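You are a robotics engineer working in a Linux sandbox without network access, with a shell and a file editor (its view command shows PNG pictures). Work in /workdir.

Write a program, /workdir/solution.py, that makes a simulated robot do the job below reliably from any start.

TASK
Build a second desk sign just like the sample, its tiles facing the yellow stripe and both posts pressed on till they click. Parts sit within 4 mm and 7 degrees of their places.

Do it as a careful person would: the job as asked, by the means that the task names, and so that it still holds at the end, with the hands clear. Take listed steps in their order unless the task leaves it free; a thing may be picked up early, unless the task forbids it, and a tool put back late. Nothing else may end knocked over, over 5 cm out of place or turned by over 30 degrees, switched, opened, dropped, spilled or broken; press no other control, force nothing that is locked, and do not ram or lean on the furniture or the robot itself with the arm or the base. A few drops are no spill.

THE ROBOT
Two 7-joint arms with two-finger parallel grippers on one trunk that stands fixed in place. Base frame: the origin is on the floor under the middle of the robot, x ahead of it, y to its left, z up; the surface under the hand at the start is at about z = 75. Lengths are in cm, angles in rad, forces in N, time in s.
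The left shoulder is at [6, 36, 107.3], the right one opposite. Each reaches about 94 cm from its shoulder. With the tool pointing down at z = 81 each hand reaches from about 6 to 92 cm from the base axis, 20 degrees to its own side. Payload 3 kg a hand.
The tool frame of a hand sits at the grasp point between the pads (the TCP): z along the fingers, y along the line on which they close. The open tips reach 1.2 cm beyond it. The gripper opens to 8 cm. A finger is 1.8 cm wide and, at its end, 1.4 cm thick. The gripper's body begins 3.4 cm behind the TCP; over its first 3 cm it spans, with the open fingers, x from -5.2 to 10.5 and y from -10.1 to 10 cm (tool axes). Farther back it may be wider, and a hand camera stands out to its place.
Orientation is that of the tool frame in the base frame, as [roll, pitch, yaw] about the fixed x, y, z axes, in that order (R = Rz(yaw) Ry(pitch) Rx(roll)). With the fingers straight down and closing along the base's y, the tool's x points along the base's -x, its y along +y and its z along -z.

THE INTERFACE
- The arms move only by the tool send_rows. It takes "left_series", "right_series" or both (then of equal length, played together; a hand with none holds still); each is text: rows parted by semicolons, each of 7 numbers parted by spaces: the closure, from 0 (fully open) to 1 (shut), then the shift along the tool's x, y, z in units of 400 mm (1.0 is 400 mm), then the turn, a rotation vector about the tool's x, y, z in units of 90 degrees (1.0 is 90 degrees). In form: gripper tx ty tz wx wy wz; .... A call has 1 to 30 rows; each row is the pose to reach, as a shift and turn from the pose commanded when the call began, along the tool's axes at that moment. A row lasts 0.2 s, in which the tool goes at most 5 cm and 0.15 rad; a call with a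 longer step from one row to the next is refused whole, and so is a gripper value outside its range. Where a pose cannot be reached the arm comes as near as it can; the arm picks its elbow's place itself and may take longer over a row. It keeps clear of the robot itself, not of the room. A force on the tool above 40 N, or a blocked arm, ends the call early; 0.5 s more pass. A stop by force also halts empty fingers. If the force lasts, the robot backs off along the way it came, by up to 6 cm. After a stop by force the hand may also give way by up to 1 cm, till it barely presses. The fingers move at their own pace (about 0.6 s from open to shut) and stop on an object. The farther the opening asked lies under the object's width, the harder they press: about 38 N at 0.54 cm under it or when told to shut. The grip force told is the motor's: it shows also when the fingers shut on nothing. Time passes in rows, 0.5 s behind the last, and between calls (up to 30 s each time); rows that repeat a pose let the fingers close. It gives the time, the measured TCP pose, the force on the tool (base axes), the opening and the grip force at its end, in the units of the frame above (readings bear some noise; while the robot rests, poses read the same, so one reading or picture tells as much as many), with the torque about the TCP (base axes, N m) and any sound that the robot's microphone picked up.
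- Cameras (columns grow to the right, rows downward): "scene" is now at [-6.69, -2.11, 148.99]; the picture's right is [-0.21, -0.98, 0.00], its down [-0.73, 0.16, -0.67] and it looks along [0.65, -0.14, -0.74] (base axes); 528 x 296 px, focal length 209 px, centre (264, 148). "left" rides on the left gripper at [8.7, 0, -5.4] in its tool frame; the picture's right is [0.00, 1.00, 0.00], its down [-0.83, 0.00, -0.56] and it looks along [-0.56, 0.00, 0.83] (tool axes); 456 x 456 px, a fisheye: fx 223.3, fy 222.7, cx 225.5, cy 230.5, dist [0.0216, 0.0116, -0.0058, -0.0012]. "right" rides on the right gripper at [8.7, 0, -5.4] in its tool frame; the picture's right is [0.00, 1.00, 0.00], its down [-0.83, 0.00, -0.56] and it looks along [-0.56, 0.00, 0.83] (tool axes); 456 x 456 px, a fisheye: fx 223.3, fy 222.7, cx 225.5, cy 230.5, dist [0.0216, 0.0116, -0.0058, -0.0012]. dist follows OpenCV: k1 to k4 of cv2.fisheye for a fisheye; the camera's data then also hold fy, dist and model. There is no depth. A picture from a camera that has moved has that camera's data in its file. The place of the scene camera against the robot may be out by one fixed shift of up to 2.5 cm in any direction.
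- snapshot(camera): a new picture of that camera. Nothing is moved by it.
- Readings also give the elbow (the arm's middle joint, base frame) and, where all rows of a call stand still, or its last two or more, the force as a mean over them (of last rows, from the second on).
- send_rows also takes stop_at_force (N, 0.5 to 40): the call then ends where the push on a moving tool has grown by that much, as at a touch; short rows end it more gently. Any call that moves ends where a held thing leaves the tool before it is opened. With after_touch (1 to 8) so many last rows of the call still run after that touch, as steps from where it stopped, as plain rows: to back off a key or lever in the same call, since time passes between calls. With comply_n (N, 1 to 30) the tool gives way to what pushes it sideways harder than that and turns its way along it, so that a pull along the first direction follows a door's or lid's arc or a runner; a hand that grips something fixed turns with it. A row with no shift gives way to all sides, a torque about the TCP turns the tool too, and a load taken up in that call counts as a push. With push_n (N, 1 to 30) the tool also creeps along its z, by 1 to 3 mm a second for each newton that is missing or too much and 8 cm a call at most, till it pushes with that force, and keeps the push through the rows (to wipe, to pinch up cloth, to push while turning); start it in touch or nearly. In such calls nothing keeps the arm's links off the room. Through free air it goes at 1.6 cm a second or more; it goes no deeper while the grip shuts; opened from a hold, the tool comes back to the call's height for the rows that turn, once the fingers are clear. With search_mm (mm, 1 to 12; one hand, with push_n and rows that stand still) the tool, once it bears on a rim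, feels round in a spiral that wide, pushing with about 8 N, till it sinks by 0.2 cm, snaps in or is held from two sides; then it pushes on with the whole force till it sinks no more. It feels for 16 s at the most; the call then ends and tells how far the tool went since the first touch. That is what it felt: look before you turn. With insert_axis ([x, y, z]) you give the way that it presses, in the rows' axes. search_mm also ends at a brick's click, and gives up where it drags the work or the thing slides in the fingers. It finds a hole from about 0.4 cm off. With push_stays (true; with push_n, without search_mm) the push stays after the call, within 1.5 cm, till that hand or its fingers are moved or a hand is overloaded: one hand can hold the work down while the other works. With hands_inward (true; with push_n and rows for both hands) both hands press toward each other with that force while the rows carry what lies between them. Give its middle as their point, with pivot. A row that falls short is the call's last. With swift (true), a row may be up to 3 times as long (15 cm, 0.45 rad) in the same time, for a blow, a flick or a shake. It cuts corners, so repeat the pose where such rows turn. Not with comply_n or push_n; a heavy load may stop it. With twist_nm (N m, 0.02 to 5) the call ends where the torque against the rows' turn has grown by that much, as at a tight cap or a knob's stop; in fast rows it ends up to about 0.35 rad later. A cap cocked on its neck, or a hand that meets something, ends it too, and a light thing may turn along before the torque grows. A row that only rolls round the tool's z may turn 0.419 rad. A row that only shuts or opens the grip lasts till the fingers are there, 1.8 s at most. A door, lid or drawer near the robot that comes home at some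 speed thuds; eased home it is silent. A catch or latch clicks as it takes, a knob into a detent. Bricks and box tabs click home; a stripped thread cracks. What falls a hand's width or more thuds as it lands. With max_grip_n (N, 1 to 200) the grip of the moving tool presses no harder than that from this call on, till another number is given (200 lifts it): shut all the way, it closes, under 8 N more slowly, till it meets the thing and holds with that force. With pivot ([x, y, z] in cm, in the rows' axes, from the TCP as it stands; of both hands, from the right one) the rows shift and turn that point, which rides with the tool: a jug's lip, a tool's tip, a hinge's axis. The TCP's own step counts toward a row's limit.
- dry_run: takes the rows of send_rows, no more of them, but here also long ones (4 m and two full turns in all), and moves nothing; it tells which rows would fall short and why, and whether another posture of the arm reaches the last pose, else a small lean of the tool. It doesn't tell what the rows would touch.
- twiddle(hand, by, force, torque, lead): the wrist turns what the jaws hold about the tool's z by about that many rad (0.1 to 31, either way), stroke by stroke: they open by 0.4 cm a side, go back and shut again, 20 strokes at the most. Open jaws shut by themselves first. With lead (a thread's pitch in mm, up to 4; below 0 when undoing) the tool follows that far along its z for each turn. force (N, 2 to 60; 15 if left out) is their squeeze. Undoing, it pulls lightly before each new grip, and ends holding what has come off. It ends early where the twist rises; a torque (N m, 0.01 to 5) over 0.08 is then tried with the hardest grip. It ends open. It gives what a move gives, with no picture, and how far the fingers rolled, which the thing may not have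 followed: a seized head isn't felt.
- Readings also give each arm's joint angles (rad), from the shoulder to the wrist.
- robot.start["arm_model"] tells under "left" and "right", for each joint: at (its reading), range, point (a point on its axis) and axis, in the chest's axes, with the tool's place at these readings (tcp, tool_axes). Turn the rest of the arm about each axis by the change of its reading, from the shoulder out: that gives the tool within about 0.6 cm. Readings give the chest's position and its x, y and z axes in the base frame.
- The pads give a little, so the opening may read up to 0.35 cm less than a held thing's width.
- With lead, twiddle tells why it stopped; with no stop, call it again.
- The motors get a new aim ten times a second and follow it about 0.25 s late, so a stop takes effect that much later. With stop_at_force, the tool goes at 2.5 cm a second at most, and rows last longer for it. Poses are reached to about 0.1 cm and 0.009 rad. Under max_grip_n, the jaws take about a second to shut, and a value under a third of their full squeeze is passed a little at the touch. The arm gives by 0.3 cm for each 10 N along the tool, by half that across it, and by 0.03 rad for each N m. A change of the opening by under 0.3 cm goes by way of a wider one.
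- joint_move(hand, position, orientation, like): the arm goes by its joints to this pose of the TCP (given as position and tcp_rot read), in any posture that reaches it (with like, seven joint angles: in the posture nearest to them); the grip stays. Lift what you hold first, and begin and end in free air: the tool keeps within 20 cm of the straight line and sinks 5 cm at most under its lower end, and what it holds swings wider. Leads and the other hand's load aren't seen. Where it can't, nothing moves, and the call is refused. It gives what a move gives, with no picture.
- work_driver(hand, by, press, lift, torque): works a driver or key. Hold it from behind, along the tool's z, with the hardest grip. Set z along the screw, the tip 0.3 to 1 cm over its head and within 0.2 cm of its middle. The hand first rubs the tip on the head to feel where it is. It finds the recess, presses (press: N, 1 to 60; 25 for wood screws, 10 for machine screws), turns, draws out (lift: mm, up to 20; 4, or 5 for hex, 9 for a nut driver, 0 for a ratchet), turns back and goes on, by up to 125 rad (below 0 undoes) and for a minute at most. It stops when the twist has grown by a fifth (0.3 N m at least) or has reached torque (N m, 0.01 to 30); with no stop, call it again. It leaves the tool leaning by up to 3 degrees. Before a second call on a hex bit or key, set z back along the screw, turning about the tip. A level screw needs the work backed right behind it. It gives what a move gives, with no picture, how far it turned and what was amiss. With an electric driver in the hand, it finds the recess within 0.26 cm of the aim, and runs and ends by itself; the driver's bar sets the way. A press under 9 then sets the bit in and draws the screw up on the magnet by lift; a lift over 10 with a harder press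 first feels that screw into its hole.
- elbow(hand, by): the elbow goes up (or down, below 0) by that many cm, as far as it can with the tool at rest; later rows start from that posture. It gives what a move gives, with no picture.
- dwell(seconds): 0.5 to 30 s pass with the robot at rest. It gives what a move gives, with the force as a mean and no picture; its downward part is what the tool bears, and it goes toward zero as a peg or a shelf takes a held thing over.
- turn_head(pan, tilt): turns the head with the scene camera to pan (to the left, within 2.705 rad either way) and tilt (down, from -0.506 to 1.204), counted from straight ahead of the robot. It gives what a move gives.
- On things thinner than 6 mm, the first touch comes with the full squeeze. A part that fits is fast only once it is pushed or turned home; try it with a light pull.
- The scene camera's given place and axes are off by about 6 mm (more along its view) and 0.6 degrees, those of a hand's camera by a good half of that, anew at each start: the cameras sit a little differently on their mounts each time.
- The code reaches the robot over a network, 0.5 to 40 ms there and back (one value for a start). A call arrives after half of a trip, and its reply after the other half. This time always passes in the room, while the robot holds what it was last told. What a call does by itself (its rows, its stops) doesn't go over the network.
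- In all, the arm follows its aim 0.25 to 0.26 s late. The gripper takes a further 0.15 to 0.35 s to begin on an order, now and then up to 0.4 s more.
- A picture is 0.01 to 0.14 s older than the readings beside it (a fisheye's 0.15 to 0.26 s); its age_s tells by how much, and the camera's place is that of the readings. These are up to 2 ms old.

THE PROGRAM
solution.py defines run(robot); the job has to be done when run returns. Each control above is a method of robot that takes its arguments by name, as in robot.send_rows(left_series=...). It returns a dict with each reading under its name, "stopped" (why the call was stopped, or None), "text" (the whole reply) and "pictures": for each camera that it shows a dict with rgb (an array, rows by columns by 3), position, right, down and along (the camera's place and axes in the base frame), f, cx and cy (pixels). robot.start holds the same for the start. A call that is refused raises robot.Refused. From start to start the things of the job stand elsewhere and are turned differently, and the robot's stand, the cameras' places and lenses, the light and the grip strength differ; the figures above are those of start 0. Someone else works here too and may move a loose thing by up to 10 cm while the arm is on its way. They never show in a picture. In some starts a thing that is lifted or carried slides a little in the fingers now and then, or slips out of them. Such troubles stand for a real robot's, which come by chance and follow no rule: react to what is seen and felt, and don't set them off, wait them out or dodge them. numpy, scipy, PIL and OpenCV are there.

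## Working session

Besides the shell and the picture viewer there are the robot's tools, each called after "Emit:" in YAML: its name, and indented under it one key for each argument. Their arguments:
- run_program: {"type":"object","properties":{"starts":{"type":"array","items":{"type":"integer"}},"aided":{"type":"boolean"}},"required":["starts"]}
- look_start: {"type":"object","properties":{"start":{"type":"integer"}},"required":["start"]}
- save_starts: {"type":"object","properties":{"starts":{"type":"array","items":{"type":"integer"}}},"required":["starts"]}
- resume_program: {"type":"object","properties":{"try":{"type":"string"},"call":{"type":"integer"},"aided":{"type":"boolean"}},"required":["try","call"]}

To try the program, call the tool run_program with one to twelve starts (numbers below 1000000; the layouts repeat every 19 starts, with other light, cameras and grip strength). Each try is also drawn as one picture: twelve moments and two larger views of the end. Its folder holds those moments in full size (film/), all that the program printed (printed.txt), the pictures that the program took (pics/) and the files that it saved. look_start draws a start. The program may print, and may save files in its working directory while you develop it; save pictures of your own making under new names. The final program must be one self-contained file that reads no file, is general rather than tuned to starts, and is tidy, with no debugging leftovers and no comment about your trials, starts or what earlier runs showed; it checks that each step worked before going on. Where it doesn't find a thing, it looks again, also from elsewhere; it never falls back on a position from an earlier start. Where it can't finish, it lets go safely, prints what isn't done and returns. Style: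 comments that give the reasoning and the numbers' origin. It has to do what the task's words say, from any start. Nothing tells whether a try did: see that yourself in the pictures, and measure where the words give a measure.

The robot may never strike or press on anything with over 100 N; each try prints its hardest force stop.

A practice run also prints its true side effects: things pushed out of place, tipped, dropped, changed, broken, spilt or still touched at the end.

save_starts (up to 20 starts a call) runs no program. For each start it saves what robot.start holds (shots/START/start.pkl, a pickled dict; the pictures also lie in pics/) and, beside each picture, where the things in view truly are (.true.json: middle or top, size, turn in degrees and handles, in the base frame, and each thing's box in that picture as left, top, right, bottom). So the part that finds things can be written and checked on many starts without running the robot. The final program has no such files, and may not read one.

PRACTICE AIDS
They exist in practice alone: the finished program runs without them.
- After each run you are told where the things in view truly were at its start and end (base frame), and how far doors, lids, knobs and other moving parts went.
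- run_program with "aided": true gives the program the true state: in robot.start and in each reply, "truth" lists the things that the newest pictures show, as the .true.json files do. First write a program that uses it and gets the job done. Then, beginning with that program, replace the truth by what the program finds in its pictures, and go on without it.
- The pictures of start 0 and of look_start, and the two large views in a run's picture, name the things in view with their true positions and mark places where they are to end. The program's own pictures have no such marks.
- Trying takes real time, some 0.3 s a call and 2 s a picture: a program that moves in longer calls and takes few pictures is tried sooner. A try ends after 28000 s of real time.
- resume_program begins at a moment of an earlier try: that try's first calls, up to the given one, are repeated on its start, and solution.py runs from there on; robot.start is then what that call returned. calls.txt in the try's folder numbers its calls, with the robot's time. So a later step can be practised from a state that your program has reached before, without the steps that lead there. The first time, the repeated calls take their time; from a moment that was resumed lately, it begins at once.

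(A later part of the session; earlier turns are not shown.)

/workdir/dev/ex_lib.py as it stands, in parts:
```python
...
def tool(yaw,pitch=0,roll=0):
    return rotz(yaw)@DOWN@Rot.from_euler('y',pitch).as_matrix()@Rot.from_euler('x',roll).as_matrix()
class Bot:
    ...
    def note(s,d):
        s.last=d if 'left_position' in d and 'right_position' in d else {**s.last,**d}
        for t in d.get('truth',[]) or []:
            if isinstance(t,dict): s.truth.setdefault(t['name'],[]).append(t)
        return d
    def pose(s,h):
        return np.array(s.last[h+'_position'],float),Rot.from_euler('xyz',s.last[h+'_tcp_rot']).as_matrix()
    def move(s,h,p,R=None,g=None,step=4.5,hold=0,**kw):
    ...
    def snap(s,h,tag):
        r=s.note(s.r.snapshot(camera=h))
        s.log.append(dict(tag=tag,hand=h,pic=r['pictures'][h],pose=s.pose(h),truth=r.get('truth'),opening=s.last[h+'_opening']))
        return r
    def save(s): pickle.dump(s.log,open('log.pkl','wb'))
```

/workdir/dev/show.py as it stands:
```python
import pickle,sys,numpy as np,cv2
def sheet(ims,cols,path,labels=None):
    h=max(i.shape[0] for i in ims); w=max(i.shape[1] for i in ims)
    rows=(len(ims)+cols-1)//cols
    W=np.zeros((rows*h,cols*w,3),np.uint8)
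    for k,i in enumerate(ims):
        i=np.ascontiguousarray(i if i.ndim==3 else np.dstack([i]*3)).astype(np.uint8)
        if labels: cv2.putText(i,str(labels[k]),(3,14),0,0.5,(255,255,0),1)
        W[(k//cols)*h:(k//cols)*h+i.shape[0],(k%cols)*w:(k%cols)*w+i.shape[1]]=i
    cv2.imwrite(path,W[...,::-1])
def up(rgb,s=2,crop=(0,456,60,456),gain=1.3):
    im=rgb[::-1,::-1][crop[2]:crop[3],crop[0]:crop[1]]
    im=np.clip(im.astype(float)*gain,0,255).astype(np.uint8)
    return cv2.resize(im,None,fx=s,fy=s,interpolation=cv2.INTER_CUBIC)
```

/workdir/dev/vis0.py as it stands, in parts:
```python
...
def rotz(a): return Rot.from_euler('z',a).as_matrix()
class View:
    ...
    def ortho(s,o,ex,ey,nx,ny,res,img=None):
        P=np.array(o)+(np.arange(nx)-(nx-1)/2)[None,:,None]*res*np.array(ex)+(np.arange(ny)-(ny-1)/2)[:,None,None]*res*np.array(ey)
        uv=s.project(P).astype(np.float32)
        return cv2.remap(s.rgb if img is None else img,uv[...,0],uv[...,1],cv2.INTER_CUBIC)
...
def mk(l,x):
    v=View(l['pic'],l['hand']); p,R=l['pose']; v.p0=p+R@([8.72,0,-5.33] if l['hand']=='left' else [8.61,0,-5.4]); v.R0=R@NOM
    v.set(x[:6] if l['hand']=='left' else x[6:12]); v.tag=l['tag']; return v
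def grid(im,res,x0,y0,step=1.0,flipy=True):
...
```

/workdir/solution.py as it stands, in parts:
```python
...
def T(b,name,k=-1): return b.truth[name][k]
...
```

View /workdir/pics/a.png

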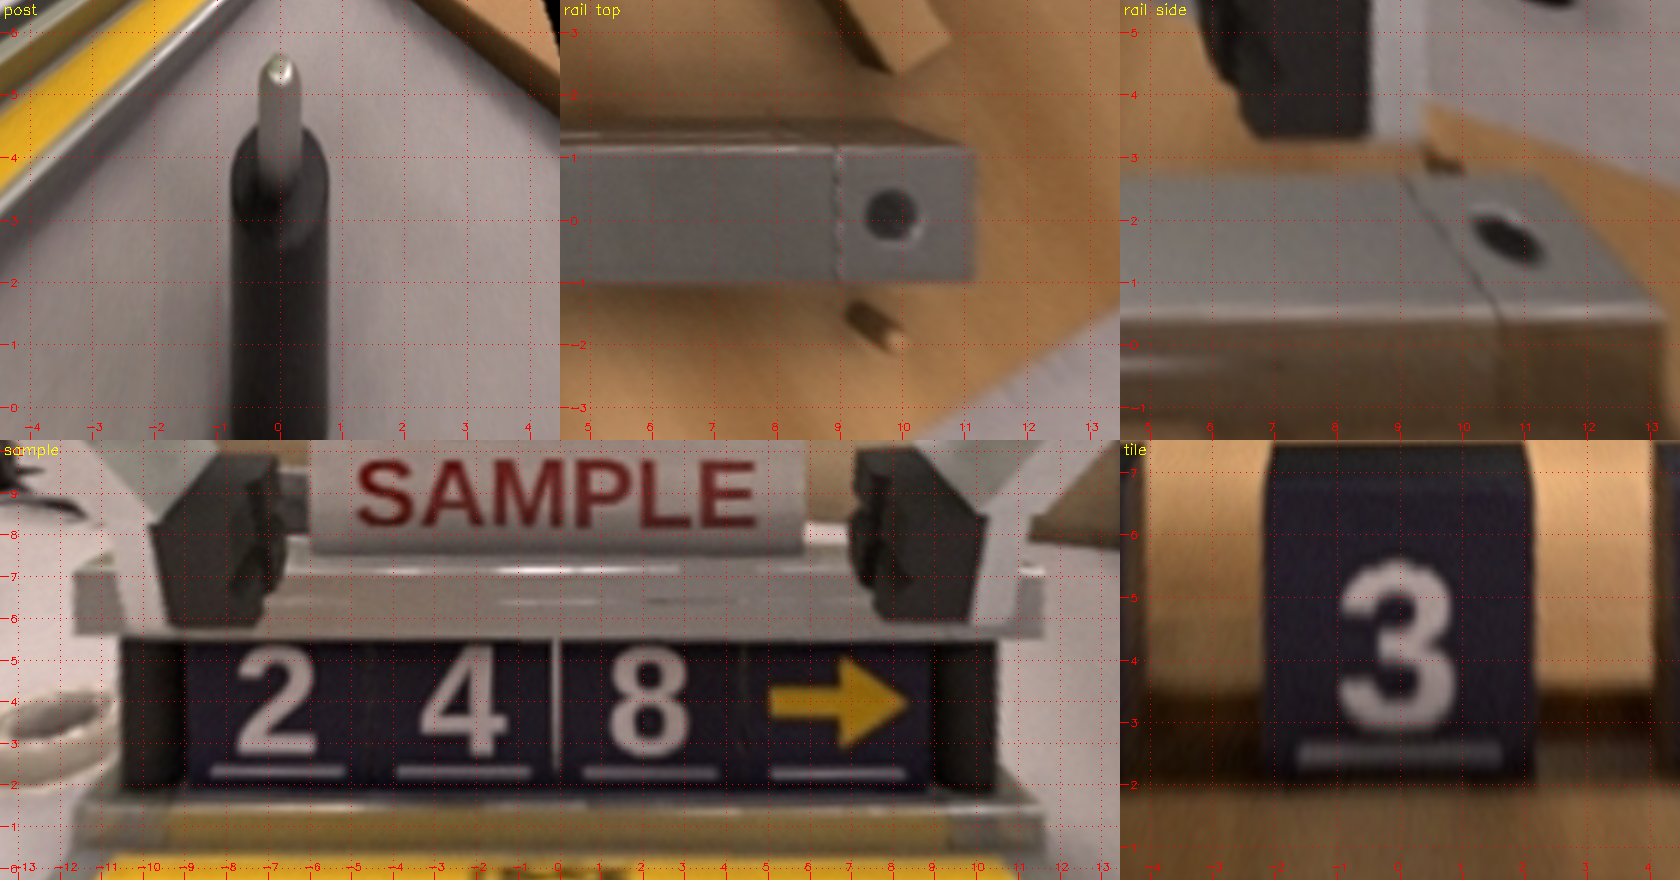

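```bash
cd /workdir
cat > dev/ex3.py <<'E'
def run(robot):
    b=Bot(robot); out=open('out.txt','w')
    def P(*a): print(*a,file=out); out.flush()
    np.set_printoptions(precision=3,suppress=True)
    def rep(h,r,tag):
        P(tag,r.get('stopped'),r['time_s'],r[h+'_position'],r[h+'_tcp_rot'],'F',r[h+'_contact_force'],'T',r[h+'_ft_torque'],'op',r[h+'_opening'],r[h+'_finger_force'],{k:v for k,v in r.items() if not k.startswith(('left','right','chest','head')) and k not in('text','truth','pictures','stopped','time_s')})
    def fine(h,p,R,n=3,**k):
        for i in range(n):
            b.move(h,p,R,hold=2,**k); q,Q=b.pose(h); e=q-p; w=Rot.from_matrix(Q@R.T).as_rotvec()
            P('   fine',i,e,np.degrees(w))
            if np.linalg.norm(e)<0.04 and np.linalg.norm(w)<0.003: break
    def grip(h,g,**k):
        b.g[h]=g; r=b.note(robot.send_rows(**{h+'_series':'%f 0 0 0 0 0 0'%g},**k)); rep(h,r,'grip'); return r
    def tr(h,name,near=None):
        r=b.snap(h,name); T=[t for t in r['truth'] if t['name']==name] or b.truth[name][::-1]
        if near is not None: T.sort(key=lambda t:np.linalg.norm(np.array(t['centre'])[:2]-near[:2]))
        P('truth',name,T[0]['centre'],T[0]['yaw'],T[0]['tilt']); return np.array(T[0]['centre']),np.radians(T[0]['yaw'])
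    Z=np.array([0,0,1.]); XY=np.array([1,1,0.])
    b.move('left',[45,45,105],tool(0))
    h='right'
    c,a=tr(h,'sign foot'); R=tool(a+np.pi)
    # shift the foot
    b.move(h,c*XY+90*Z,R,g=0.4); fine(h,c*XY+77.3*Z,R); grip(h,1); rep(h,b.move(h,c*XY+80*Z,R,hold=3),'lifted'); b.snap(h,'footheld')
    c2=np.array([58,-5,0.]); R2=tool(np.radians(110)); b.move(h,c2+80*Z,R2); fine(h,c2+78*Z,R2); rep(h,b.move(h,c2+76.8*Z,R2,stop_at_force=4,step=.3),'down'); grip(h,.4); b.move(h,c2+90*Z,R2)
    for sg,near in ((1,np.array([51.9,-21.8])),(-1,np.array([68.7,-13.1]))):
        R=tool(np.radians(110))
        p,_=tr(h,'sign post',near); b.move(h,p*XY+88*Z,R,g=.4); p,_=tr(h,'sign post',p); fine(h,p*XY+77.9*Z,R); grip(h,1); rep(h,b.move(h,p*XY+84*Z,R,hold=3),'lifted'); tr(h,'sign post',p)
        c,a=tr(h,'sign foot'); s=c*XY+sg*9.9*rotz(a)[:,0]
        b.move(h,s+84*Z,R); fine(h,s+81.3*Z,R); tr(h,'sign post',s)
        if sg==1:
            for k in range(12):
                r=b.note(robot.send_rows(right_series='1 0 0 0.005 0 0 0;1 0 0 0.005 0 0 0;1 0 0 0.005 0 0 0')); rep(h,r,'step')
                if r['right_contact_force'][2]>30 or r['stopped']: break
        else:
            rep(h,b.move(h,s+79*Z,R,stop_at_force=4,step=.3),'touch')
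            r=b.note(robot.send_rows(right_series='1 0 0 0 0 0 0;1 0 0 0 0 0 0',push_n=25,search_mm=4)); rep(h,r,'search'); P(r['text'])
        tr(h,'sign post',s); grip(h,.6); b.move(h,s+90*Z,R); tr(h,'sign post',s)
    b.move(h,[45,-45,105],tool(0)); h='left'
    for name,x in (('number two tile',-6.78),('arrow tile',6.78),('number four tile',-2.3),('number eight tile',2.24)):
        p,a=tr(h,name); R=tool(a); b.move(h,p*XY+90*Z,R,g=.65); p,a=tr(h,name); fine(h,p*XY+80.6*Z,R); grip(h,1); rep(h,b.move(h,p*XY+90*Z,R,hold=3),'lifted'); tr(h,name)
        c,a=tr(h,'sign foot'); s=c*XY+x*rotz(a)[:,0]; R=tool(a); b.move(h,s+90*Z,R); fine(h,s+87.3*Z,R); tr(h,name)
        rep(h,b.move(h,s+82*Z,R,stop_at_force=4,step=.5),'near'); fine(h,s+81.9*Z,R); tr(h,name)
        rep(h,b.move(h,s+79.8*Z,R,stop_at_force=4,step=.3),'touch'); tr(h,name); grip(h,.75); b.move(h,s+90*Z,R); tr(h,name)
    b.move(h,[45,45,105],tool(0)); h='right'
    p,a=tr(h,'top rail'); R=tool(a); b.move(h,p*XY+90*Z,R,g=.4); p,a=tr(h,'top rail'); fine(h,p*XY+77.6*Z,R); grip(h,1); rep(h,b.move(h,p*XY+90*Z,R,hold=3),'lifted'); tr(h,'top rail')
    c,a=tr(h,'sign foot'); R=tool(a+np.pi); s=c*XY; b.move(h,s+90*Z,R); fine(h,s+84.4*Z,R); tr(h,'top rail')
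    rep(h,b.move(h,s+81*Z,R,stop_at_force=5,step=.3),'touch'); tr(h,'top rail'); grip(h,.5); b.move(h,s+92*Z,R); tr(h,'top rail')
    b.move(h,s+88*Z+6*rotz(a)[:,1]*-1,tool(a+np.pi/2)); b.snap(h,'end')
    b.save()
E
cat dev/ex_lib.py dev/ex3.py > solution.py
```

```text
(no output)
```

Emit:
run_program:
  starts: [0]
  aided: true

```text
start 0: the program ran to its end; ended at 197 s after 191 calls; force stops 6, the hardest at 48 N; side effects: none; picture: runs/004_start0/film.png
truly, at the start (base frame, cm): sign foot middle [59.7, -15.8, 76.5], turned -84.0 degrees; number eight tile middle [55.9, 23.5, 79.0], turned -79.0 degrees; number two tile middle [58.4, 10.5, 79.0], turned -79.0 degrees; arrow tile middle [64.2, 25.1, 79.0], turned -79.0 degrees; number four tile middle [65.4, 18.6, 79.0], turned -79.0 degrees; top rail middle [60.6, -40.4, 77.0], turned 144.0 degrees; sign post middle [68.7, -13.1, 77.7], turned -90.0 degrees; sign post middle [51.9, -21.8, 77.7], turned 152.0 degrees; number three tile middle [57.2, 17.0, 79.0], turned -79.0 degrees; post holder middle [57.3, -35.4, 76.0], turned -94.0 degrees; number six tile middle [66.7, 12.1, 79.0], turned -79.0 degrees; tile holder middle [61.3, 17.8, 76.1], turned -79.0 degrees; front right aerial middle [87.0, 30.3, 82.0], turned to -16.2 degrees (shut 0.0, open -75.0); clear tape roll middle [80.1, -22.2, 75.6], turned -90.0 degrees; sample sign middle [81.3, -38.0, 80.2], turned -69.0 degrees; network plug middle [87.6, 37.9, 77.9], turned -99.0 degrees
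truly, at the end (base frame, cm): sign foot middle [58.1, -6.0, 76.5], turned -69.0 degrees; number eight tile middle [67.4, -2.0, 75.4], turned 21.0 degrees; number two tile middle [55.8, -0.1, 79.2], turned -69.0 degrees; arrow tile middle [60.5, -12.3, 78.8], turned -69.0 degrees; number four tile middle [63.1, -4.7, 75.9], turned -157.0 degrees; top rail middle [58.1, -5.9, 82.4], turned 111.0 degrees; sign post middle [54.6, 3.2, 79.9], turned -91.0 degrees; sign post middle [61.6, -15.2, 79.8], turned 153.0 degrees; number six tile middle [66.7, 12.1, 79.0], turned -79.0 degrees; number three tile middle [57.1, 17.0, 79.0], turned -79.0 degrees; tile holder middle [61.3, 17.8, 76.1], turned -79.0 degrees; post holder middle [57.3, -35.3, 76.0], turned -93.0 degrees; tape dispenser middle [81.2, -6.3, 77.6], turned -90.0 degrees; empty tape core middle [82.2, -6.7, 78.7], turned 100.0 degrees; tape spindle middle [82.2, -6.3, 78.7], turned 90.0 degrees; clear tape roll middle [80.1, -22.2, 75.6], turned -90.0 degrees
truly, parts that move: front right aerial turns from 0 (shut) to -75 (open) degrees: -16.2 at the start, -16.2 to -16.2 on the way, -16.2 at the end; tape end slides from 0 (shut) to 90 (open) mm: 0 at the start, 0 to 0 on the way, 0 at the end; stapler arm turns from 0 (shut) to 9 (open) degrees: -0 at the start, -0 to -0 on the way, -0 at the end; right aerial turns from 0 (shut) to -75 (open) degrees: -5.1 at the start, -5.1 to -5.1 on the way, -5.1 at the end; pairing button slides from 0 (shut) to 2 (open) mm: -0 at the start, -0 to -0 on the way, -0 at the end; wi-fi button slides from 0 (shut) to 2 (open) mm: -0 at the start, -0 to -0 on the way, -0 at the end
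```

```bash
cd /workdir/runs/004_start0; cut -c1-260 out.txt | grep -v "^left_\|^right_\|^chest\|^head" | head -90
```

```text
truth sign foot [59.7, -15.8, 76.5] -84.0 0
   fine 0 [ 0.19 -0.14 -0.07] [ 0.118 -0.022  0.119]
   fine 1 [-0.1   0.12 -0.08] [ 0.117 -0.022 -0.397]
   fine 2 [ 0.06 -0.07  0.04] [0.11  0.046 0.119]
grip None 9.9 [59.71, -15.87, 77.34] [3.141, 0.002, -1.466] F [-3.3, -0.5, 1.6] T [-0.08, 0.27, 0.02] op 2.4 37.9 {}
lifted None 11.2 [59.77, -15.69, 79.97] [-3.142, -0.002, -1.466] F [-0.3, 0.7, -11.0] T [0.05, -0.01, 0.0] op 2.4 38.1 {}
   fine 0 [-0.01  0.05  0.28] [ 0.139 -0.047 -0.13 ]
   fine 1 [-0.08 -0.07 -0.03] [ 0.139 -0.047 -0.13 ]
   fine 2 [ 0.04  0.08 -0.04] [ 0.139 -0.047 -0.13 ]
down stopped in row 4 (right hand): the force on the tool changed by as much as was asked; the commanded pose now lies on the row's line, as far along as the tool got 17.2 [57.96, -4.89, 77.36] [3.142, -0.004, -1.215] F [-0.1, 0.7, -10.7] T [-0.01, 0.03, -0.03
grip None 18.3 [57.98, -4.89, 77.38] [3.142, -0.004, -1.215] F [0.3, 0.5, -0.1] T [0.0, 0.0, 0.01] op 4.79 0.1 {}
truth sign post [51.9, -21.8, 77.7] 152.0 0
truth sign post [51.9, -21.8, 77.7] 152.0 0
   fine 0 [-0.12  0.03  0.27] [ 0.077  0.125 -0.13 ]
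   fine 1 [-0.05  0.02  0.03] [ 0.077  0.125 -0.13 ]
   fine 2 [-0.01 -0.07  0.02] [-0.076 -0.125  0.271]
grip None 26.4 [51.88, -21.87, 77.91] [-3.14, -0.002, -1.217] F [0.6, 0.7, 0.0] T [0.0, 0.0, 0.04] op 1.49 38.2 {}
lifted None 28.0 [51.85, -21.67, 84.0] [-3.14, -0.002, -1.217] F [1.0, 0.0, -0.4] T [-0.01, -0.01, 0.0] op 1.49 38.0 {}
truth sign post [51.8, -21.7, 83.9] 153.0 0
truth sign foot [58.0, -4.8, 76.5] -70.0 0
   fine 0 [-0.096  0.153 -0.09 ] [-0.11   0.301  0.328]
   fine 1 [ 0.024 -0.197  0.14 ] [-0.146 -0.271 -0.302]
   fine 2 [-0.036  0.023  0.   ] [-0.109  0.301 -0.302]
truth sign post [61.3, -14.0, 81.1] 152.0 0
step None 35.2 [61.34, -14.07, 81.07] [3.136, 0.0, -1.227] F [0.2, 0.2, -0.7] T [0.01, 0.01, 0.04] op 1.49 37.7 {}
step None 36.3 [61.36, -14.06, 80.81] [3.136, 0.0, -1.227] F [-0.8, 0.1, -0.1] T [-0.02, -0.01, -0.01] op 1.49 37.8 {}
step None 37.5 [61.36, -14.08, 80.51] [3.138, 0.0, -1.227] F [0.7, -0.8, 0.9] T [0.0, 0.02, 0.0] op 1.49 38.2 {}
step None 38.6 [61.4, -14.08, 80.35] [3.136, 0.0, -1.227] F [0.4, 0.5, -0.4] T [-0.04, -0.02, -0.02] op 1.49 38.2 {}
step None 39.7 [61.39, -14.09, 80.15] [3.136, 0.0, -1.227] F [0.9, 0.0, 0.5] T [-0.02, -0.01, 0.0] op 1.49 38.0 {}
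step None 40.8 [61.4, -14.08, 80.07] [3.136, 0.0, -1.227] F [0.6, -0.7, -0.3] T [0.0, 0.02, 0.01] op 1.49 38.1 {}
step None 42.0 [61.4, -14.14, 79.92] [3.138, 0.0, -1.227] F [-0.1, -1.0, 2.7] T [-0.05, -0.06, -0.04] op 1.49 37.8 {'heard': 'snap'}
step None 43.1 [61.4, -14.14, 79.92] [3.138, 0.0, -1.229] F [-3.4, -1.6, 9.4] T [0.01, 0.02, -0.06] op 1.49 37.3 {}
step None 44.2 [61.39, -14.14, 79.92] [3.14, -0.002, -1.229] F [-2.3, -2.2, 13.7] T [-0.05, 0.04, -0.11] op 1.49 38.2 {}
step None 45.3 [61.4, -14.13, 79.92] [3.141, -0.002, -1.231] F [-2.4, -4.2, 15.3] T [-0.1, 0.09, -0.05] op 1.49 38.1 {}
step None 46.5 [61.4, -14.13, 79.92] [3.141, -0.002, -1.229] F [-6.4, -4.6, 22.3] T [-0.09, 0.1, -0.14] op 1.49 37.9 {}
step None 47.6 [61.4, -14.13, 79.91] [3.141, -0.002, -1.229] F [-8.4, -2.2, 24.3] T [-0.09, 0.07, -0.08] op 1.49 37.5 {}
truth sign post [61.4, -14.1, 79.8] 152.0 0
grip None 49.6 [61.38, -14.14, 79.91] [3.141, -0.002, -1.229] F [-0.6, -0.1, 0.0] T [0.01, 0.0, 0.02] op 3.18 0.1 {}
truth sign post [61.4, -14.1, 79.8] 152.0 0
truth sign post [68.7, -13.1, 77.7] -90.0 0
truth sign post [68.7, -13.1, 77.7] -90.0 0
   fine 0 [-0.2  -0.06  1.21] [-0.031  0.086 -0.015]
   fine 1 [-0.19 -0.01  0.98] [-0.246  1.838  0.22 ]
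   fine 2 [ 0.03 -0.02  0.96] [-0.06   1.662  0.278]
grip None 56.2 [68.75, -13.11, 78.94] [3.126, 0.003, -1.216] F [0.5, -1.5, 1.4] T [0.03, 0.05, 0.07] op 1.44 38.4 {'stops so far': '2, the hardest at 48 N'}
lifted None 57.7 [68.88, -13.15, 83.86] [3.14, 0.005, -1.225] F [-0.4, -0.2, -0.4] T [0.01, -0.02, -0.01] op 1.44 38.2 {'stops so far': '2, the hardest at 48 N'}
truth sign post [68.9, -13.1, 82.7] -90.0 1
truth sign foot [57.9, -4.8, 76.5] -70.0 0
   fine 0 [-0.104 -0.093  0.   ] [-0.037 -0.233  0.099]
   fine 1 [-0.064 -0.043 -0.02 ] [-0.207 -0.1    0.099]
   fine 2 [-0.004 -0.013  0.07 ] [-0.275  0.424 -0.417]
truth sign post [54.5, 4.5, 80.2] -90.0 1
touch stopped in row 4 (right hand): the force on the tool changed by as much as was asked; the commanded pose now lies on the row's line, as far along as the tool got 64.3 [54.44, 4.42, 80.87] [3.14, 0.005, -1.22] F [1.3, -1.9, -0.7] T [0.05, -0.04, 0.01] op 
search stopped in row 2 (right hand): it sank and bears again, or is held from two sides; the commanded pose is now the measured one 70.4 [54.27, 4.14, 80.89] [-3.138, 0.007, -1.241] F [0.8, -2.4, 1.2] T [-0.05, -0.02, -0.01] op 1.46 37.9 {'the right tool went
time_s: 70.4
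right joints allow a turn about the tool's z of: [3.84, -2.967]
the right tool went since the first touch: [-0.16, -0.28, -0.01]
stops so far: 2, the hardest at 48 N
stopped in row 2 (right hand): it sank and bears again, or is held from two sides; the commanded pose is now the measured one
truth sign post [54.3, 4.2, 79.8] -88.0 0
grip None 71.4 [54.27, 4.15, 80.9] [-3.138, 0.005, -1.241] F [-1.0, 0.0, -0.5] T [0.02, -0.01, 0.0] op 3.17 0.1 {'stops so far': '2, the hardest at 48 N'}
truth sign post [54.3, 4.2, 79.8] -88.0 0
truth number two tile [58.4, 10.5, 79.0] -79.0 0
truth number two tile [58.4, 10.5, 79.0] -79.0 0
   fine 0 [0.04 0.12 0.31] [-0.108 -0.045  0.012]
   fine 1 [ 0.    0.02 -0.02] [-0.108 -0.045  0.012]
grip None 83.2 [58.4, 10.53, 80.59] [-3.142, 0.002, 1.763] F [-0.6, -0.5, 0.1] T [-0.01, -0.02, -0.01] op 0.74 37.7 {'stops so far': '2, the hardest at 48 N'}
lifted None 85.0 [58.44, 10.55, 90.55] [-3.14, -0.007, 1.763] F [-0.6, 0.2, 0.0] T [0.01, -0.01, 0.01] op 0.74 37.8 {'stops so far': '2, the hardest at 48 N'}
truth number two tile [58.4, 10.5, 89.0] -79.0 0
truth sign foot [57.8, -5.0, 76.5] -69.0 0
   fine 0 [-0.12  0.07  0.02] [-0.05   0.447  0.212]
   fine 1 [ 0.02 -0.08  0.01] [-0.148 -0.094  0.211]
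   fine 2 [0.04 0.03 0.01] [ 0.328 -0.218 -0.305]
truth number two tile [55.4, 1.3, 85.7] -69.0 0
near None 92.3 [55.4, 1.3, 81.88] [3.141, 0.002, 1.941] F [0.1, -0.1, -1.5] T [0.01, -0.02, 0.01] op 0.74 37.8 {'stops so far': '2, the hardest at 48 N'}
   fine 0 [-0.04 -0.01 -0.04] [-0.14   0.044 -0.305]
   fine 1 [-0.02 -0.01  0.06] [-0.14   0.044  0.211]
   fine 2 [-0.02 -0.01  0.06] [-0.14   0.044  0.211]
truth number two tile [55.4, 1.3, 80.4] -69.0 0
touch stopped in row 4 (left hand): the force on the tool changed by as much as was asked; the commanded pose now lies on the row's line, as far along as the tool got 97.0 [55.34, 1.35, 81.37] [3.14, -0.004, 1.936] F [-0.7, -0.7, -0.3] T [-0.02, -0.01, 0.01] o
truth number two tile [55.4, 1.3, 79.8] -69.0 0
grip None 98.5 [55.34, 1.35, 81.36] [3.14, -0.004, 1.936] F [0.6, 0.2, -0.5] T [0.0, -0.02, 0.0] op 1.93 0.2 {'stops so far': '2, the hardest at 48 N'}
truth number two tile [55.6, 0.9, 79.2] -69.0 14
truth arrow tile [64.2, 25.1, 79.0] -79.0 0
truth arrow tile [64.2, 25.1, 79.0] -79.0 0
   fine 0 [ 0.24 -0.13 -0.14] [ 0.006 -0.033  0.012]
   fine 1 [ 0.07  0.03 -0.02] [ 0.007 -0.033  0.127]
   fine 2 [-0.04 -0.04 -0.03] [ 0.007 -0.033  0.127]
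grip None 106.2 [64.16, 25.06, 80.57] [3.141, 0.0, 1.765] F [-0.4, 0.4, 0.4] T [-0.03, 0.02, -0.03] op 0.75 37.7 {'stops so far': '2, the hardest at 48 N'}
lifted None 108.0 [64.06, 24.92, 89.96] [3.141, 0.0, 1.765] F [0.3, -0.2, 0.6] T [0.0, 0.03, 0.02] op 0.75 38.3 {'stops so far': '2, the hardest at 48 N'}
```

```bash
cd /workdir/runs/004_start0; grep -n "heard" out.txt | sed 's/.*\(heard.*\)/\1/' ; grep "^search" out.txt | cut -c250-; tail -n +112 out.txt | grep -v fine | sed -e "s/stopped in row.*tool got/STOP/" -e "s/{'stops so far[^}]*}//" | cut -c1-150 | tail -36; cd /workdir/dev; python3 -c "
from show import *
L=pickle.load(open('../runs/004_start0/log.pkl','rb'))
print([(i,l['tag'][:10]) for i,l in enumerate(L) if i in (4,6,19,20,21,47,49,50,51,52)])
s=[L[i] for i in (6,19,21,len(L)-6,len(L)-4,len(L)-1)]
sheet([up(l['pic']['rgb'],1.3,(20,436,60,456),1.4) for l in s],3,'../pics/b.png',[l['tag'] for l in s])
"
```

```text
heard': 'snap'}
heard': 'snap', 'stops so far': '2, the hardest at 48 N', 'stopped in row 4 (right hand)': "the force on the tool changed by as much as was asked; the commanded pose now lies on the row's line, as far along as the tool got"}
t tool went since the first touch': [-0.16, -0.28, -0.01], 'stops so far': '2, the hardest at 48 N', 'stopped in row 2 (right hand)': 'it sank and bears again, or is held from two sides; the commanded pose is now the measured one'}
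truth number four tile [65.4, 18.6, 79.0] -79.0 0
grip None 131.2 [65.42, 18.49, 80.65] [3.141, 0.002, 1.756] F [0.1, -0.2, 0.1] T [-0.01, 0.0, 0.0] op 0.72 37.3 
lifted None 132.9 [65.33, 18.66, 89.83] [-3.138, 0.0, 1.765] F [-1.0, -0.4, -0.5] T [-0.01, -0.03, 0.01] op 0.72 38.0 
truth number four tile [65.3, 18.8, 88.2] -79.0 0
truth sign foot [57.8, -5.0, 76.5] -69.0 0
truth number four tile [56.9, -2.7, 85.7] -69.0 0
near STOP"}
truth number four tile [57.2, -3.8, 83.1] -69.0 40
touch STOP"}
truth number four tile [57.3, -3.9, 83.1] -69.0 40
grip None 145.0 [57.24, -3.69, 83.27] [3.129, 0.009, 1.929] F [0.8, -1.8, 3.6] T [0.05, 0.03, 0.0] op 1.94 0.1 
truth number four tile [62.6, -4.3, 76.0] -161.0 89
truth number eight tile [55.9, 23.5, 79.0] -79.0 0
truth number eight tile [55.9, 23.5, 79.0] -79.0 0
grip None 152.7 [55.85, 23.56, 80.59] [-3.14, -0.002, 1.766] F [0.4, 0.5, -0.2] T [0.0, -0.02, -0.01] op 0.74 38.4 
lifted None 154.4 [56.14, 23.67, 90.0] [3.14, 0.0, 1.763] F [-0.4, 0.2, -0.3] T [0.01, -0.01, 0.0] op 0.74 38.4 
truth number eight tile [56.1, 23.6, 88.4] -79.0 0
truth sign foot [57.8, -5.0, 76.5] -69.0 0
truth number eight tile [58.6, -7.3, 85.6] -69.0 0
near STOP"}
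truth number eight tile [58.5, -7.3, 81.2] -69.0 62
touch STOP"}
truth number eight tile [58.5, -7.3, 81.2] -69.0 63
grip None 166.9 [58.42, -7.35, 81.29] [-3.138, -0.007, 1.934] F [0.7, 0.3, 0.3] T [-0.04, 0.02, 0.0] op 1.95 0.0 
truth number eight tile [62.6, -4.3, 76.8] 39.0 86
truth top rail [60.6, -40.4, 77.0] 144.0 0
truth top rail [60.6, -40.4, 77.0] 144.0 0
grip None 181.9 [60.71, -40.35, 77.46] [-3.138, -0.003, -0.625] F [1.2, 1.5, 2.7] T [-0.03, 0.0, -0.01] op 2.15 38.1 
lifted None 183.6 [60.41, -40.57, 89.9] [-3.138, 0.002, -0.634] F [-0.5, -0.7, -0.8] T [-0.02, 0.0, 0.0] op 2.15 37.9 
truth top rail [60.3, -40.6, 89.4] 144.0 0
truth sign foot [58.1, -6.0, 76.5] -69.0 0
truth top rail [58.1, -5.9, 83.9] 111.0 0
touch STOP"}
truth top rail [58.1, -5.9, 82.4] 111.0 0
grip None 192.5 [58.07, -5.84, 82.86] [3.14, -0.002, -1.204] F [0.0, 0.9, -0.9] T [-0.02, 0.0, -0.01] op 3.97 0.1 
truth top rail [58.1, -5.9, 82.4] 111.0 0
[(4, 'sign post'), (6, 'sign post'), (19, 'sign foot'), (20, 'number two'), (21, 'number two'), (47, 'number eig'), (49, 'top rail'), (50, 'top rail'), (51, 'sign foot'), (52, 'top rail')]
```

View /workdir/pics/b.png

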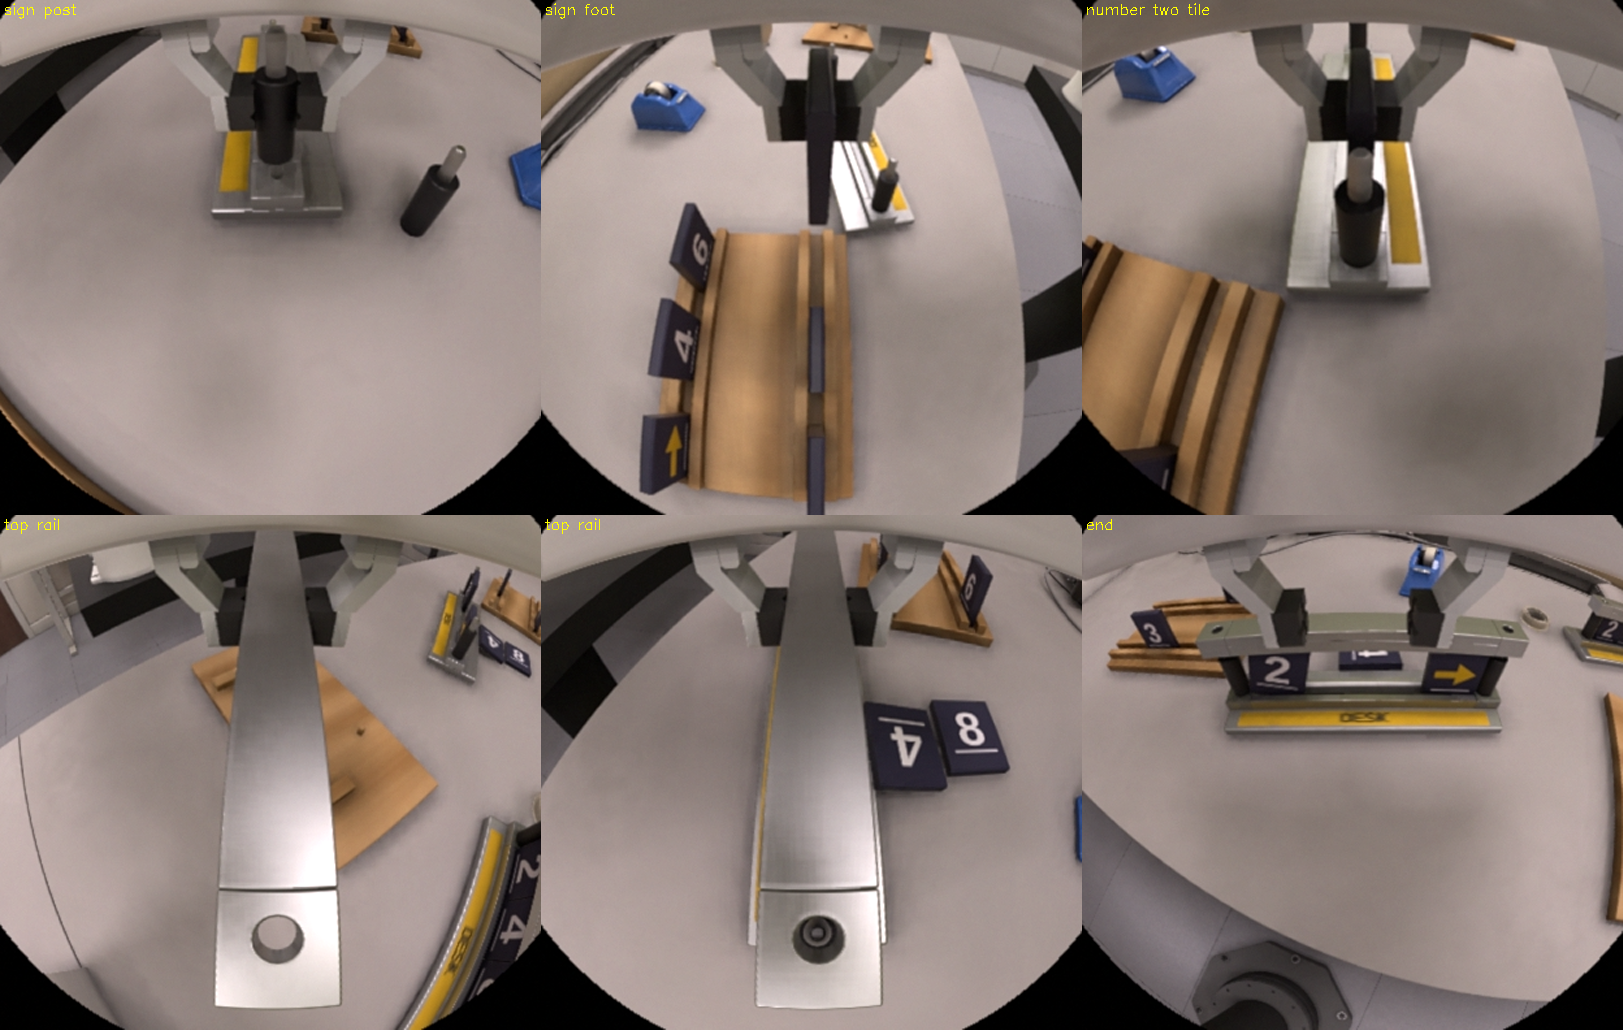

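```bash
cd /workdir
cat > dev/ex4.py <<'E'
def run(robot):
    b=Bot(robot); out=open('out.txt','w')
    def P(*a): print(*a,file=out); out.flush()
    np.set_printoptions(precision=3,suppress=True)
    Z=np.array([0,0,1.]); XY=np.array([1,1,0.])
    cmd={h:b.pose(h) for h in('left','right')}
    def go(h,p,R,g=None,step=4.5,ease=True,**kw):
        p0,R0=cmd[h]; p=np.array(p,float)
        if g is not None: b.g[h]=g
        d=R0.T@(p-p0); w=Rot.from_matrix(R0.T@R).as_rotvec()
        n=max(1,int(np.ceil((1.5 if ease else 1)*max(np.linalg.norm(d)/step,np.linalg.norm(w)/0.14))))
        if n>30:
            go(h,(p+p0)/2,R0@Rot.from_rotvec(w/2).as_matrix(),None,step,ease,**kw); return go(h,p,R,None,step,ease,**kw)
        t=np.arange(1,n+1)/n
        if ease: t=t*t*(3-2*t)
        r=b.note(robot.send_rows(**{h+'_series':';'.join(' '.join('%.6f'%v for v in [b.g[h],*(d*k/40),*(w*k/(np.pi/2))]) for k in t)},**kw))
        cmd[h]=(p,R) if not r['stopped'] else b.pose(h)
        return r
    def err(h):
        q,Q=b.pose(h); return np.r_[q-cmd[h][0],np.degrees(Rot.from_matrix(Q@cmd[h][1].T).as_rotvec())]
    def tr(h,name):
        r=b.snap(h,name); T=[t for t in r['truth'] if t['name']==name] or b.truth[name][::-1]
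        P('truth',name,T[0]['centre'],T[0]['yaw'],T[0]['tilt']); return np.array(T[0]['centre']),np.radians(T[0]['yaw'])
    go('left',[45,40,105],tool(0))
    h='right'
    for p,y in (([60,-10,90],0),([60,-10,86],0),([60.1,-10,86],0),([60.3,-10,86],0.005),([60.3,-9.9,86],0.01),([50,0,86],1.5),([50,0,85],1.5),([75,-5,88],3.0),([75,-5,86],3.0),([60,-20,88],0)):
        go(h,p,tool(y)); P(p,y); P('   ',err(h))
        for s in (.5,2): b.note(robot.dwell(seconds=s)); P('   ',err(h))
    # profile of the right hand, seen by the left camera
    go(h,[55,-8,93],tool(0),g=.75); go('left',[55,10,101],tool(-np.pi/2,-.75)); b.note(robot.dwell(seconds=1)); b.snap('left','prof0'); b.log[-1]['other']=b.pose(h)
    go(h,[55,-8,93],tool(np.pi/2)); b.note(robot.dwell(seconds=1)); b.snap('left','prof1'); b.log[-1]['other']=b.pose(h)
    go('left',[45,40,105],tool(0))
    c,a=tr(h,'top rail'); u=rotz(a)[:,0]; n=rotz(a)[:,1]
    for k,(yaw,off,z) in enumerate([(a-np.pi/2,0,84),(a,0,84),(a+np.pi/2,-2,84)]):
        go(h,c*XY+z*Z+off*rotz(yaw)[:,0],tool(yaw),g=0); b.note(robot.dwell(seconds=.6)); b.snap(h,'side%d'%k)
    R=tool(a); go(h,c*XY+84*Z,R,g=.6); go(h,c*XY+77*Z,R); go(h,c*XY+77*Z,R,g=1); go(h,c*XY+86*Z,R); tr(h,'top rail')
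    go(h,[52,-8,86],tool(0)); go(h,[52,-8,77.05],tool(0)); go(h,[52,-8,77.05],tool(0),g=0)
    for k,(ztip,rise) in enumerate([(76.9,0),(76.7,.7),(76.4,1.0)]):
        c,a=tr(h,'top rail'); R=tool(0 if abs(np.sin(a))<.1 else a); n=rotz(a)[:,1]; n=n*np.sign(n[1]); 
        if abs(c[2]-76.1)>.1: break
        go(h,c*XY+3.1*n+(ztip+1.2)*Z,R); P('F',b.last['right_contact_force'])
        s=cmd[h][0]
        for j in range(1,5):
            go(h,s+n*j*.5+Z*rise*min(1,j/3),R,step=.15,ease=False); t=[t for t in b.last['truth'] if t['name']=='top rail'][0]; P('  push',k,j,t['centre'],t['yaw'],t['tilt'],b.last['right_contact_force'],b.last.get('heard'))
    go(h,cmd[h][0]+6*Z,R); tr(h,'top rail')
    b.save()
E
cat dev/ex_lib.py dev/ex4.py > solution.py
```

```text
(no output)
```

Emit:
run_program:
  starts: [14]
  aided: true

```text
start 14: the program crashed; ended at 2 s after 2 calls; force stops 0; side effects: none; picture: runs/005_start14/film.png
truly, at the start (base frame, cm): sign foot middle [61.3, 1.2, 76.5], turned 160.0 degrees; number eight tile middle [58.3, 32.4, 79.0], turned -97.0 degrees; number two tile middle [56.7, 19.3, 79.0], turned -97.0 degrees; arrow tile middle [66.7, 31.3, 79.0], turned -97.0 degrees; number four tile middle [65.8, 24.8, 79.0], turned -97.0 degrees; top rail middle [67.6, -23.5, 76.1], turned 76.0 degrees; sign post middle [44.7, -10.2, 77.7], turned -54.0 degrees; sign post middle [53.2, -36.0, 77.7], turned -164.0 degrees; number three tile middle [57.5, 25.8, 79.0], turned -97.0 degrees; number six tile middle [65.0, 18.2, 79.0], turned -97.0 degrees; tile holder middle [61.7, 25.3, 76.1], turned -97.0 degrees; post holder middle [53.5, -22.7, 76.0], turned -91.0 degrees; clear tape roll middle [80.1, -12.2, 75.6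], turned -90.0 degrees; sample sign middle [84.1, -28.8, 80.2], turned -83.0 degrees; empty tape core middle [82.2, 3.4, 78.7], turned 100.0 degrees; tape dispenser middle [81.2, 3.7, 77.6], turned -90.0 degrees
truly, at the end (base frame, cm): sign foot middle [61.3, 1.2, 76.5], turned 160.0 degrees; number eight tile middle [58.3, 32.4, 79.0], turned -97.0 degrees; number two tile middle [56.7, 19.3, 79.0], turned -97.0 degrees; arrow tile middle [66.7, 31.3, 79.0], turned -97.0 degrees; number four tile middle [65.8, 24.8, 79.0], turned -97.0 degrees; top rail middle [67.6, -23.5, 76.1], turned 76.0 degrees; sign post middle [44.7, -10.2, 77.7], turned -54.0 degrees; sign post middle [53.2, -36.0, 77.7], turned -164.0 degrees; post holder middle [53.5, -22.7, 76.0], turned -91.0 degrees; number three tile middle [57.5, 25.8, 79.0], turned -97.0 degrees; clear tape roll middle [80.1, -12.2, 75.6], turned -90.0 degrees; sample sign middle [84.1, -28.8, 80.2], turned -83.0 degrees; tile holder middle [61.7, 25.3, 76.1], turned -97.0 degrees; empty tape core middle [82.2, 3.4, 78.7], turned 100.0 degrees; number six tile middle [65.0, 18.2, 79.0], turned -97.0 degrees; tape dispenser middle [81.2, 3.7, 77.6], turned -90.0 degrees
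Traceback (most recent call last):
  File "solution.py", line 62, in run
    go(h,p,tool(y)); P(p,y); P('   ',err(h))
    ~~^^^^^^^^^^^^^
  File "solution.py", line 51, in go
    r=b.note(robot.send_rows(**{h+'_series':';'.join(' '.join('%.6f'%v for v in [b.g[h],*(d*k/40),*(w*k/(np.pi/2))]) for k in t)},**kw))
             ~~~~~~~~~~~~~~~^^^^^^^^^^^^^^^^^^^^^^^^^^^^^^^^^^^^^^^^^^^^^^^^^^^^^^^^^^^^^^^^^^^^^^^^^^^^^^^^^^^^^^^^^^^^^^^^^^^^^^^^^^^
Refused: -0.0025 is not a number from 0 to 1
```

```bash
cd /workdir/runs/005_start14; cat out.txt; cd /workdir/dev; cat > t4.py <<'E'
from vis0 import *; from show import *
L=pickle.load(open('../runs/005_start14/log.pkl','rb'))
ims=[]
for l in L[:2]:
    v=mk(l,np.zeros(12)); p,R=l['other']; ax=0 if l['tag']=='prof0' else 1
    ims.append(grid(1.2*v.ortho(p-R[:,2]*4,R[:,ax],R[:,2],560,400,.045),.045,0,4,2))
ims+=[up(l['pic']['rgb'],1.3,(20,436,60,366),1.5) for l in L[3:7]]
sheet(ims,3,'../pics/a.png')
E
python3 t4.py
```

```text
Traceback (most recent call last):
  File "/workdir/dev/t4.py", line 2, in <module>
    L=pickle.load(open('../runs/005_start14/log.pkl','rb'))
                  ~~~~^^^^^^^^^^^^^^^^^^^^^^^^^^^^^^^^^^^^
FileNotFoundError: [Errno 2] No such file or directory: '../runs/005_start14/log.pkl'
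```

View /workdir/pics/a.png

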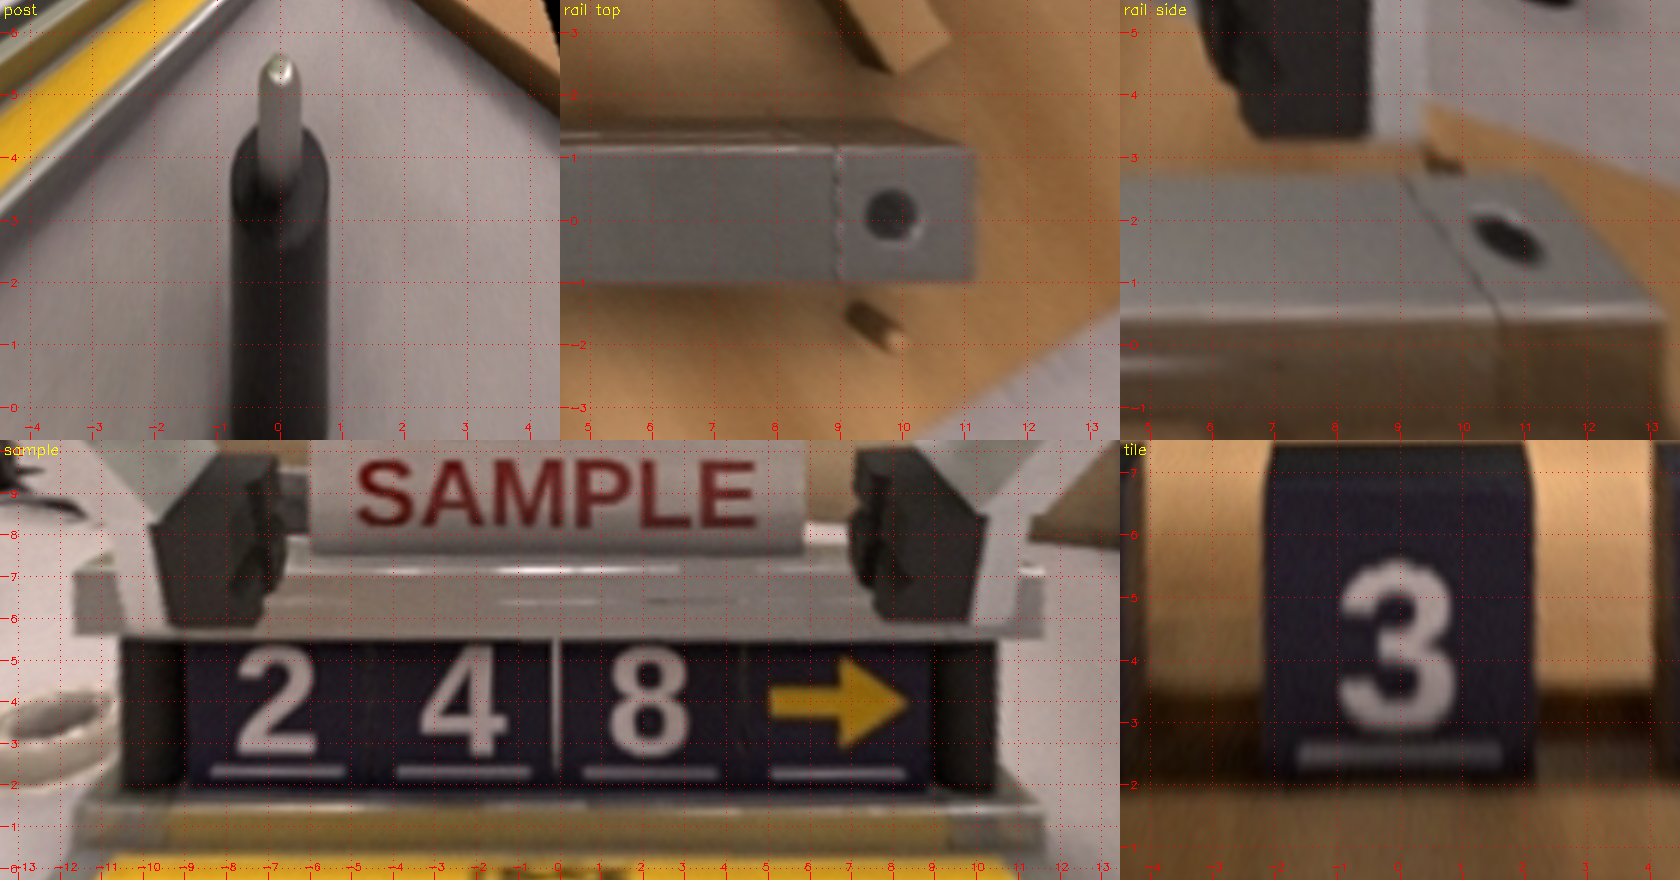

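```bash
cd /workdir; sed -i 's/s.g={h:1-robot.start\[h+._opening.\]\/8 for/s.g={h:0. for/' dev/ex_lib.py; grep -c "h:0. for" dev/ex_lib.py; cat dev/ex_lib.py dev/ex4.py > solution.py
```

```text
1
```

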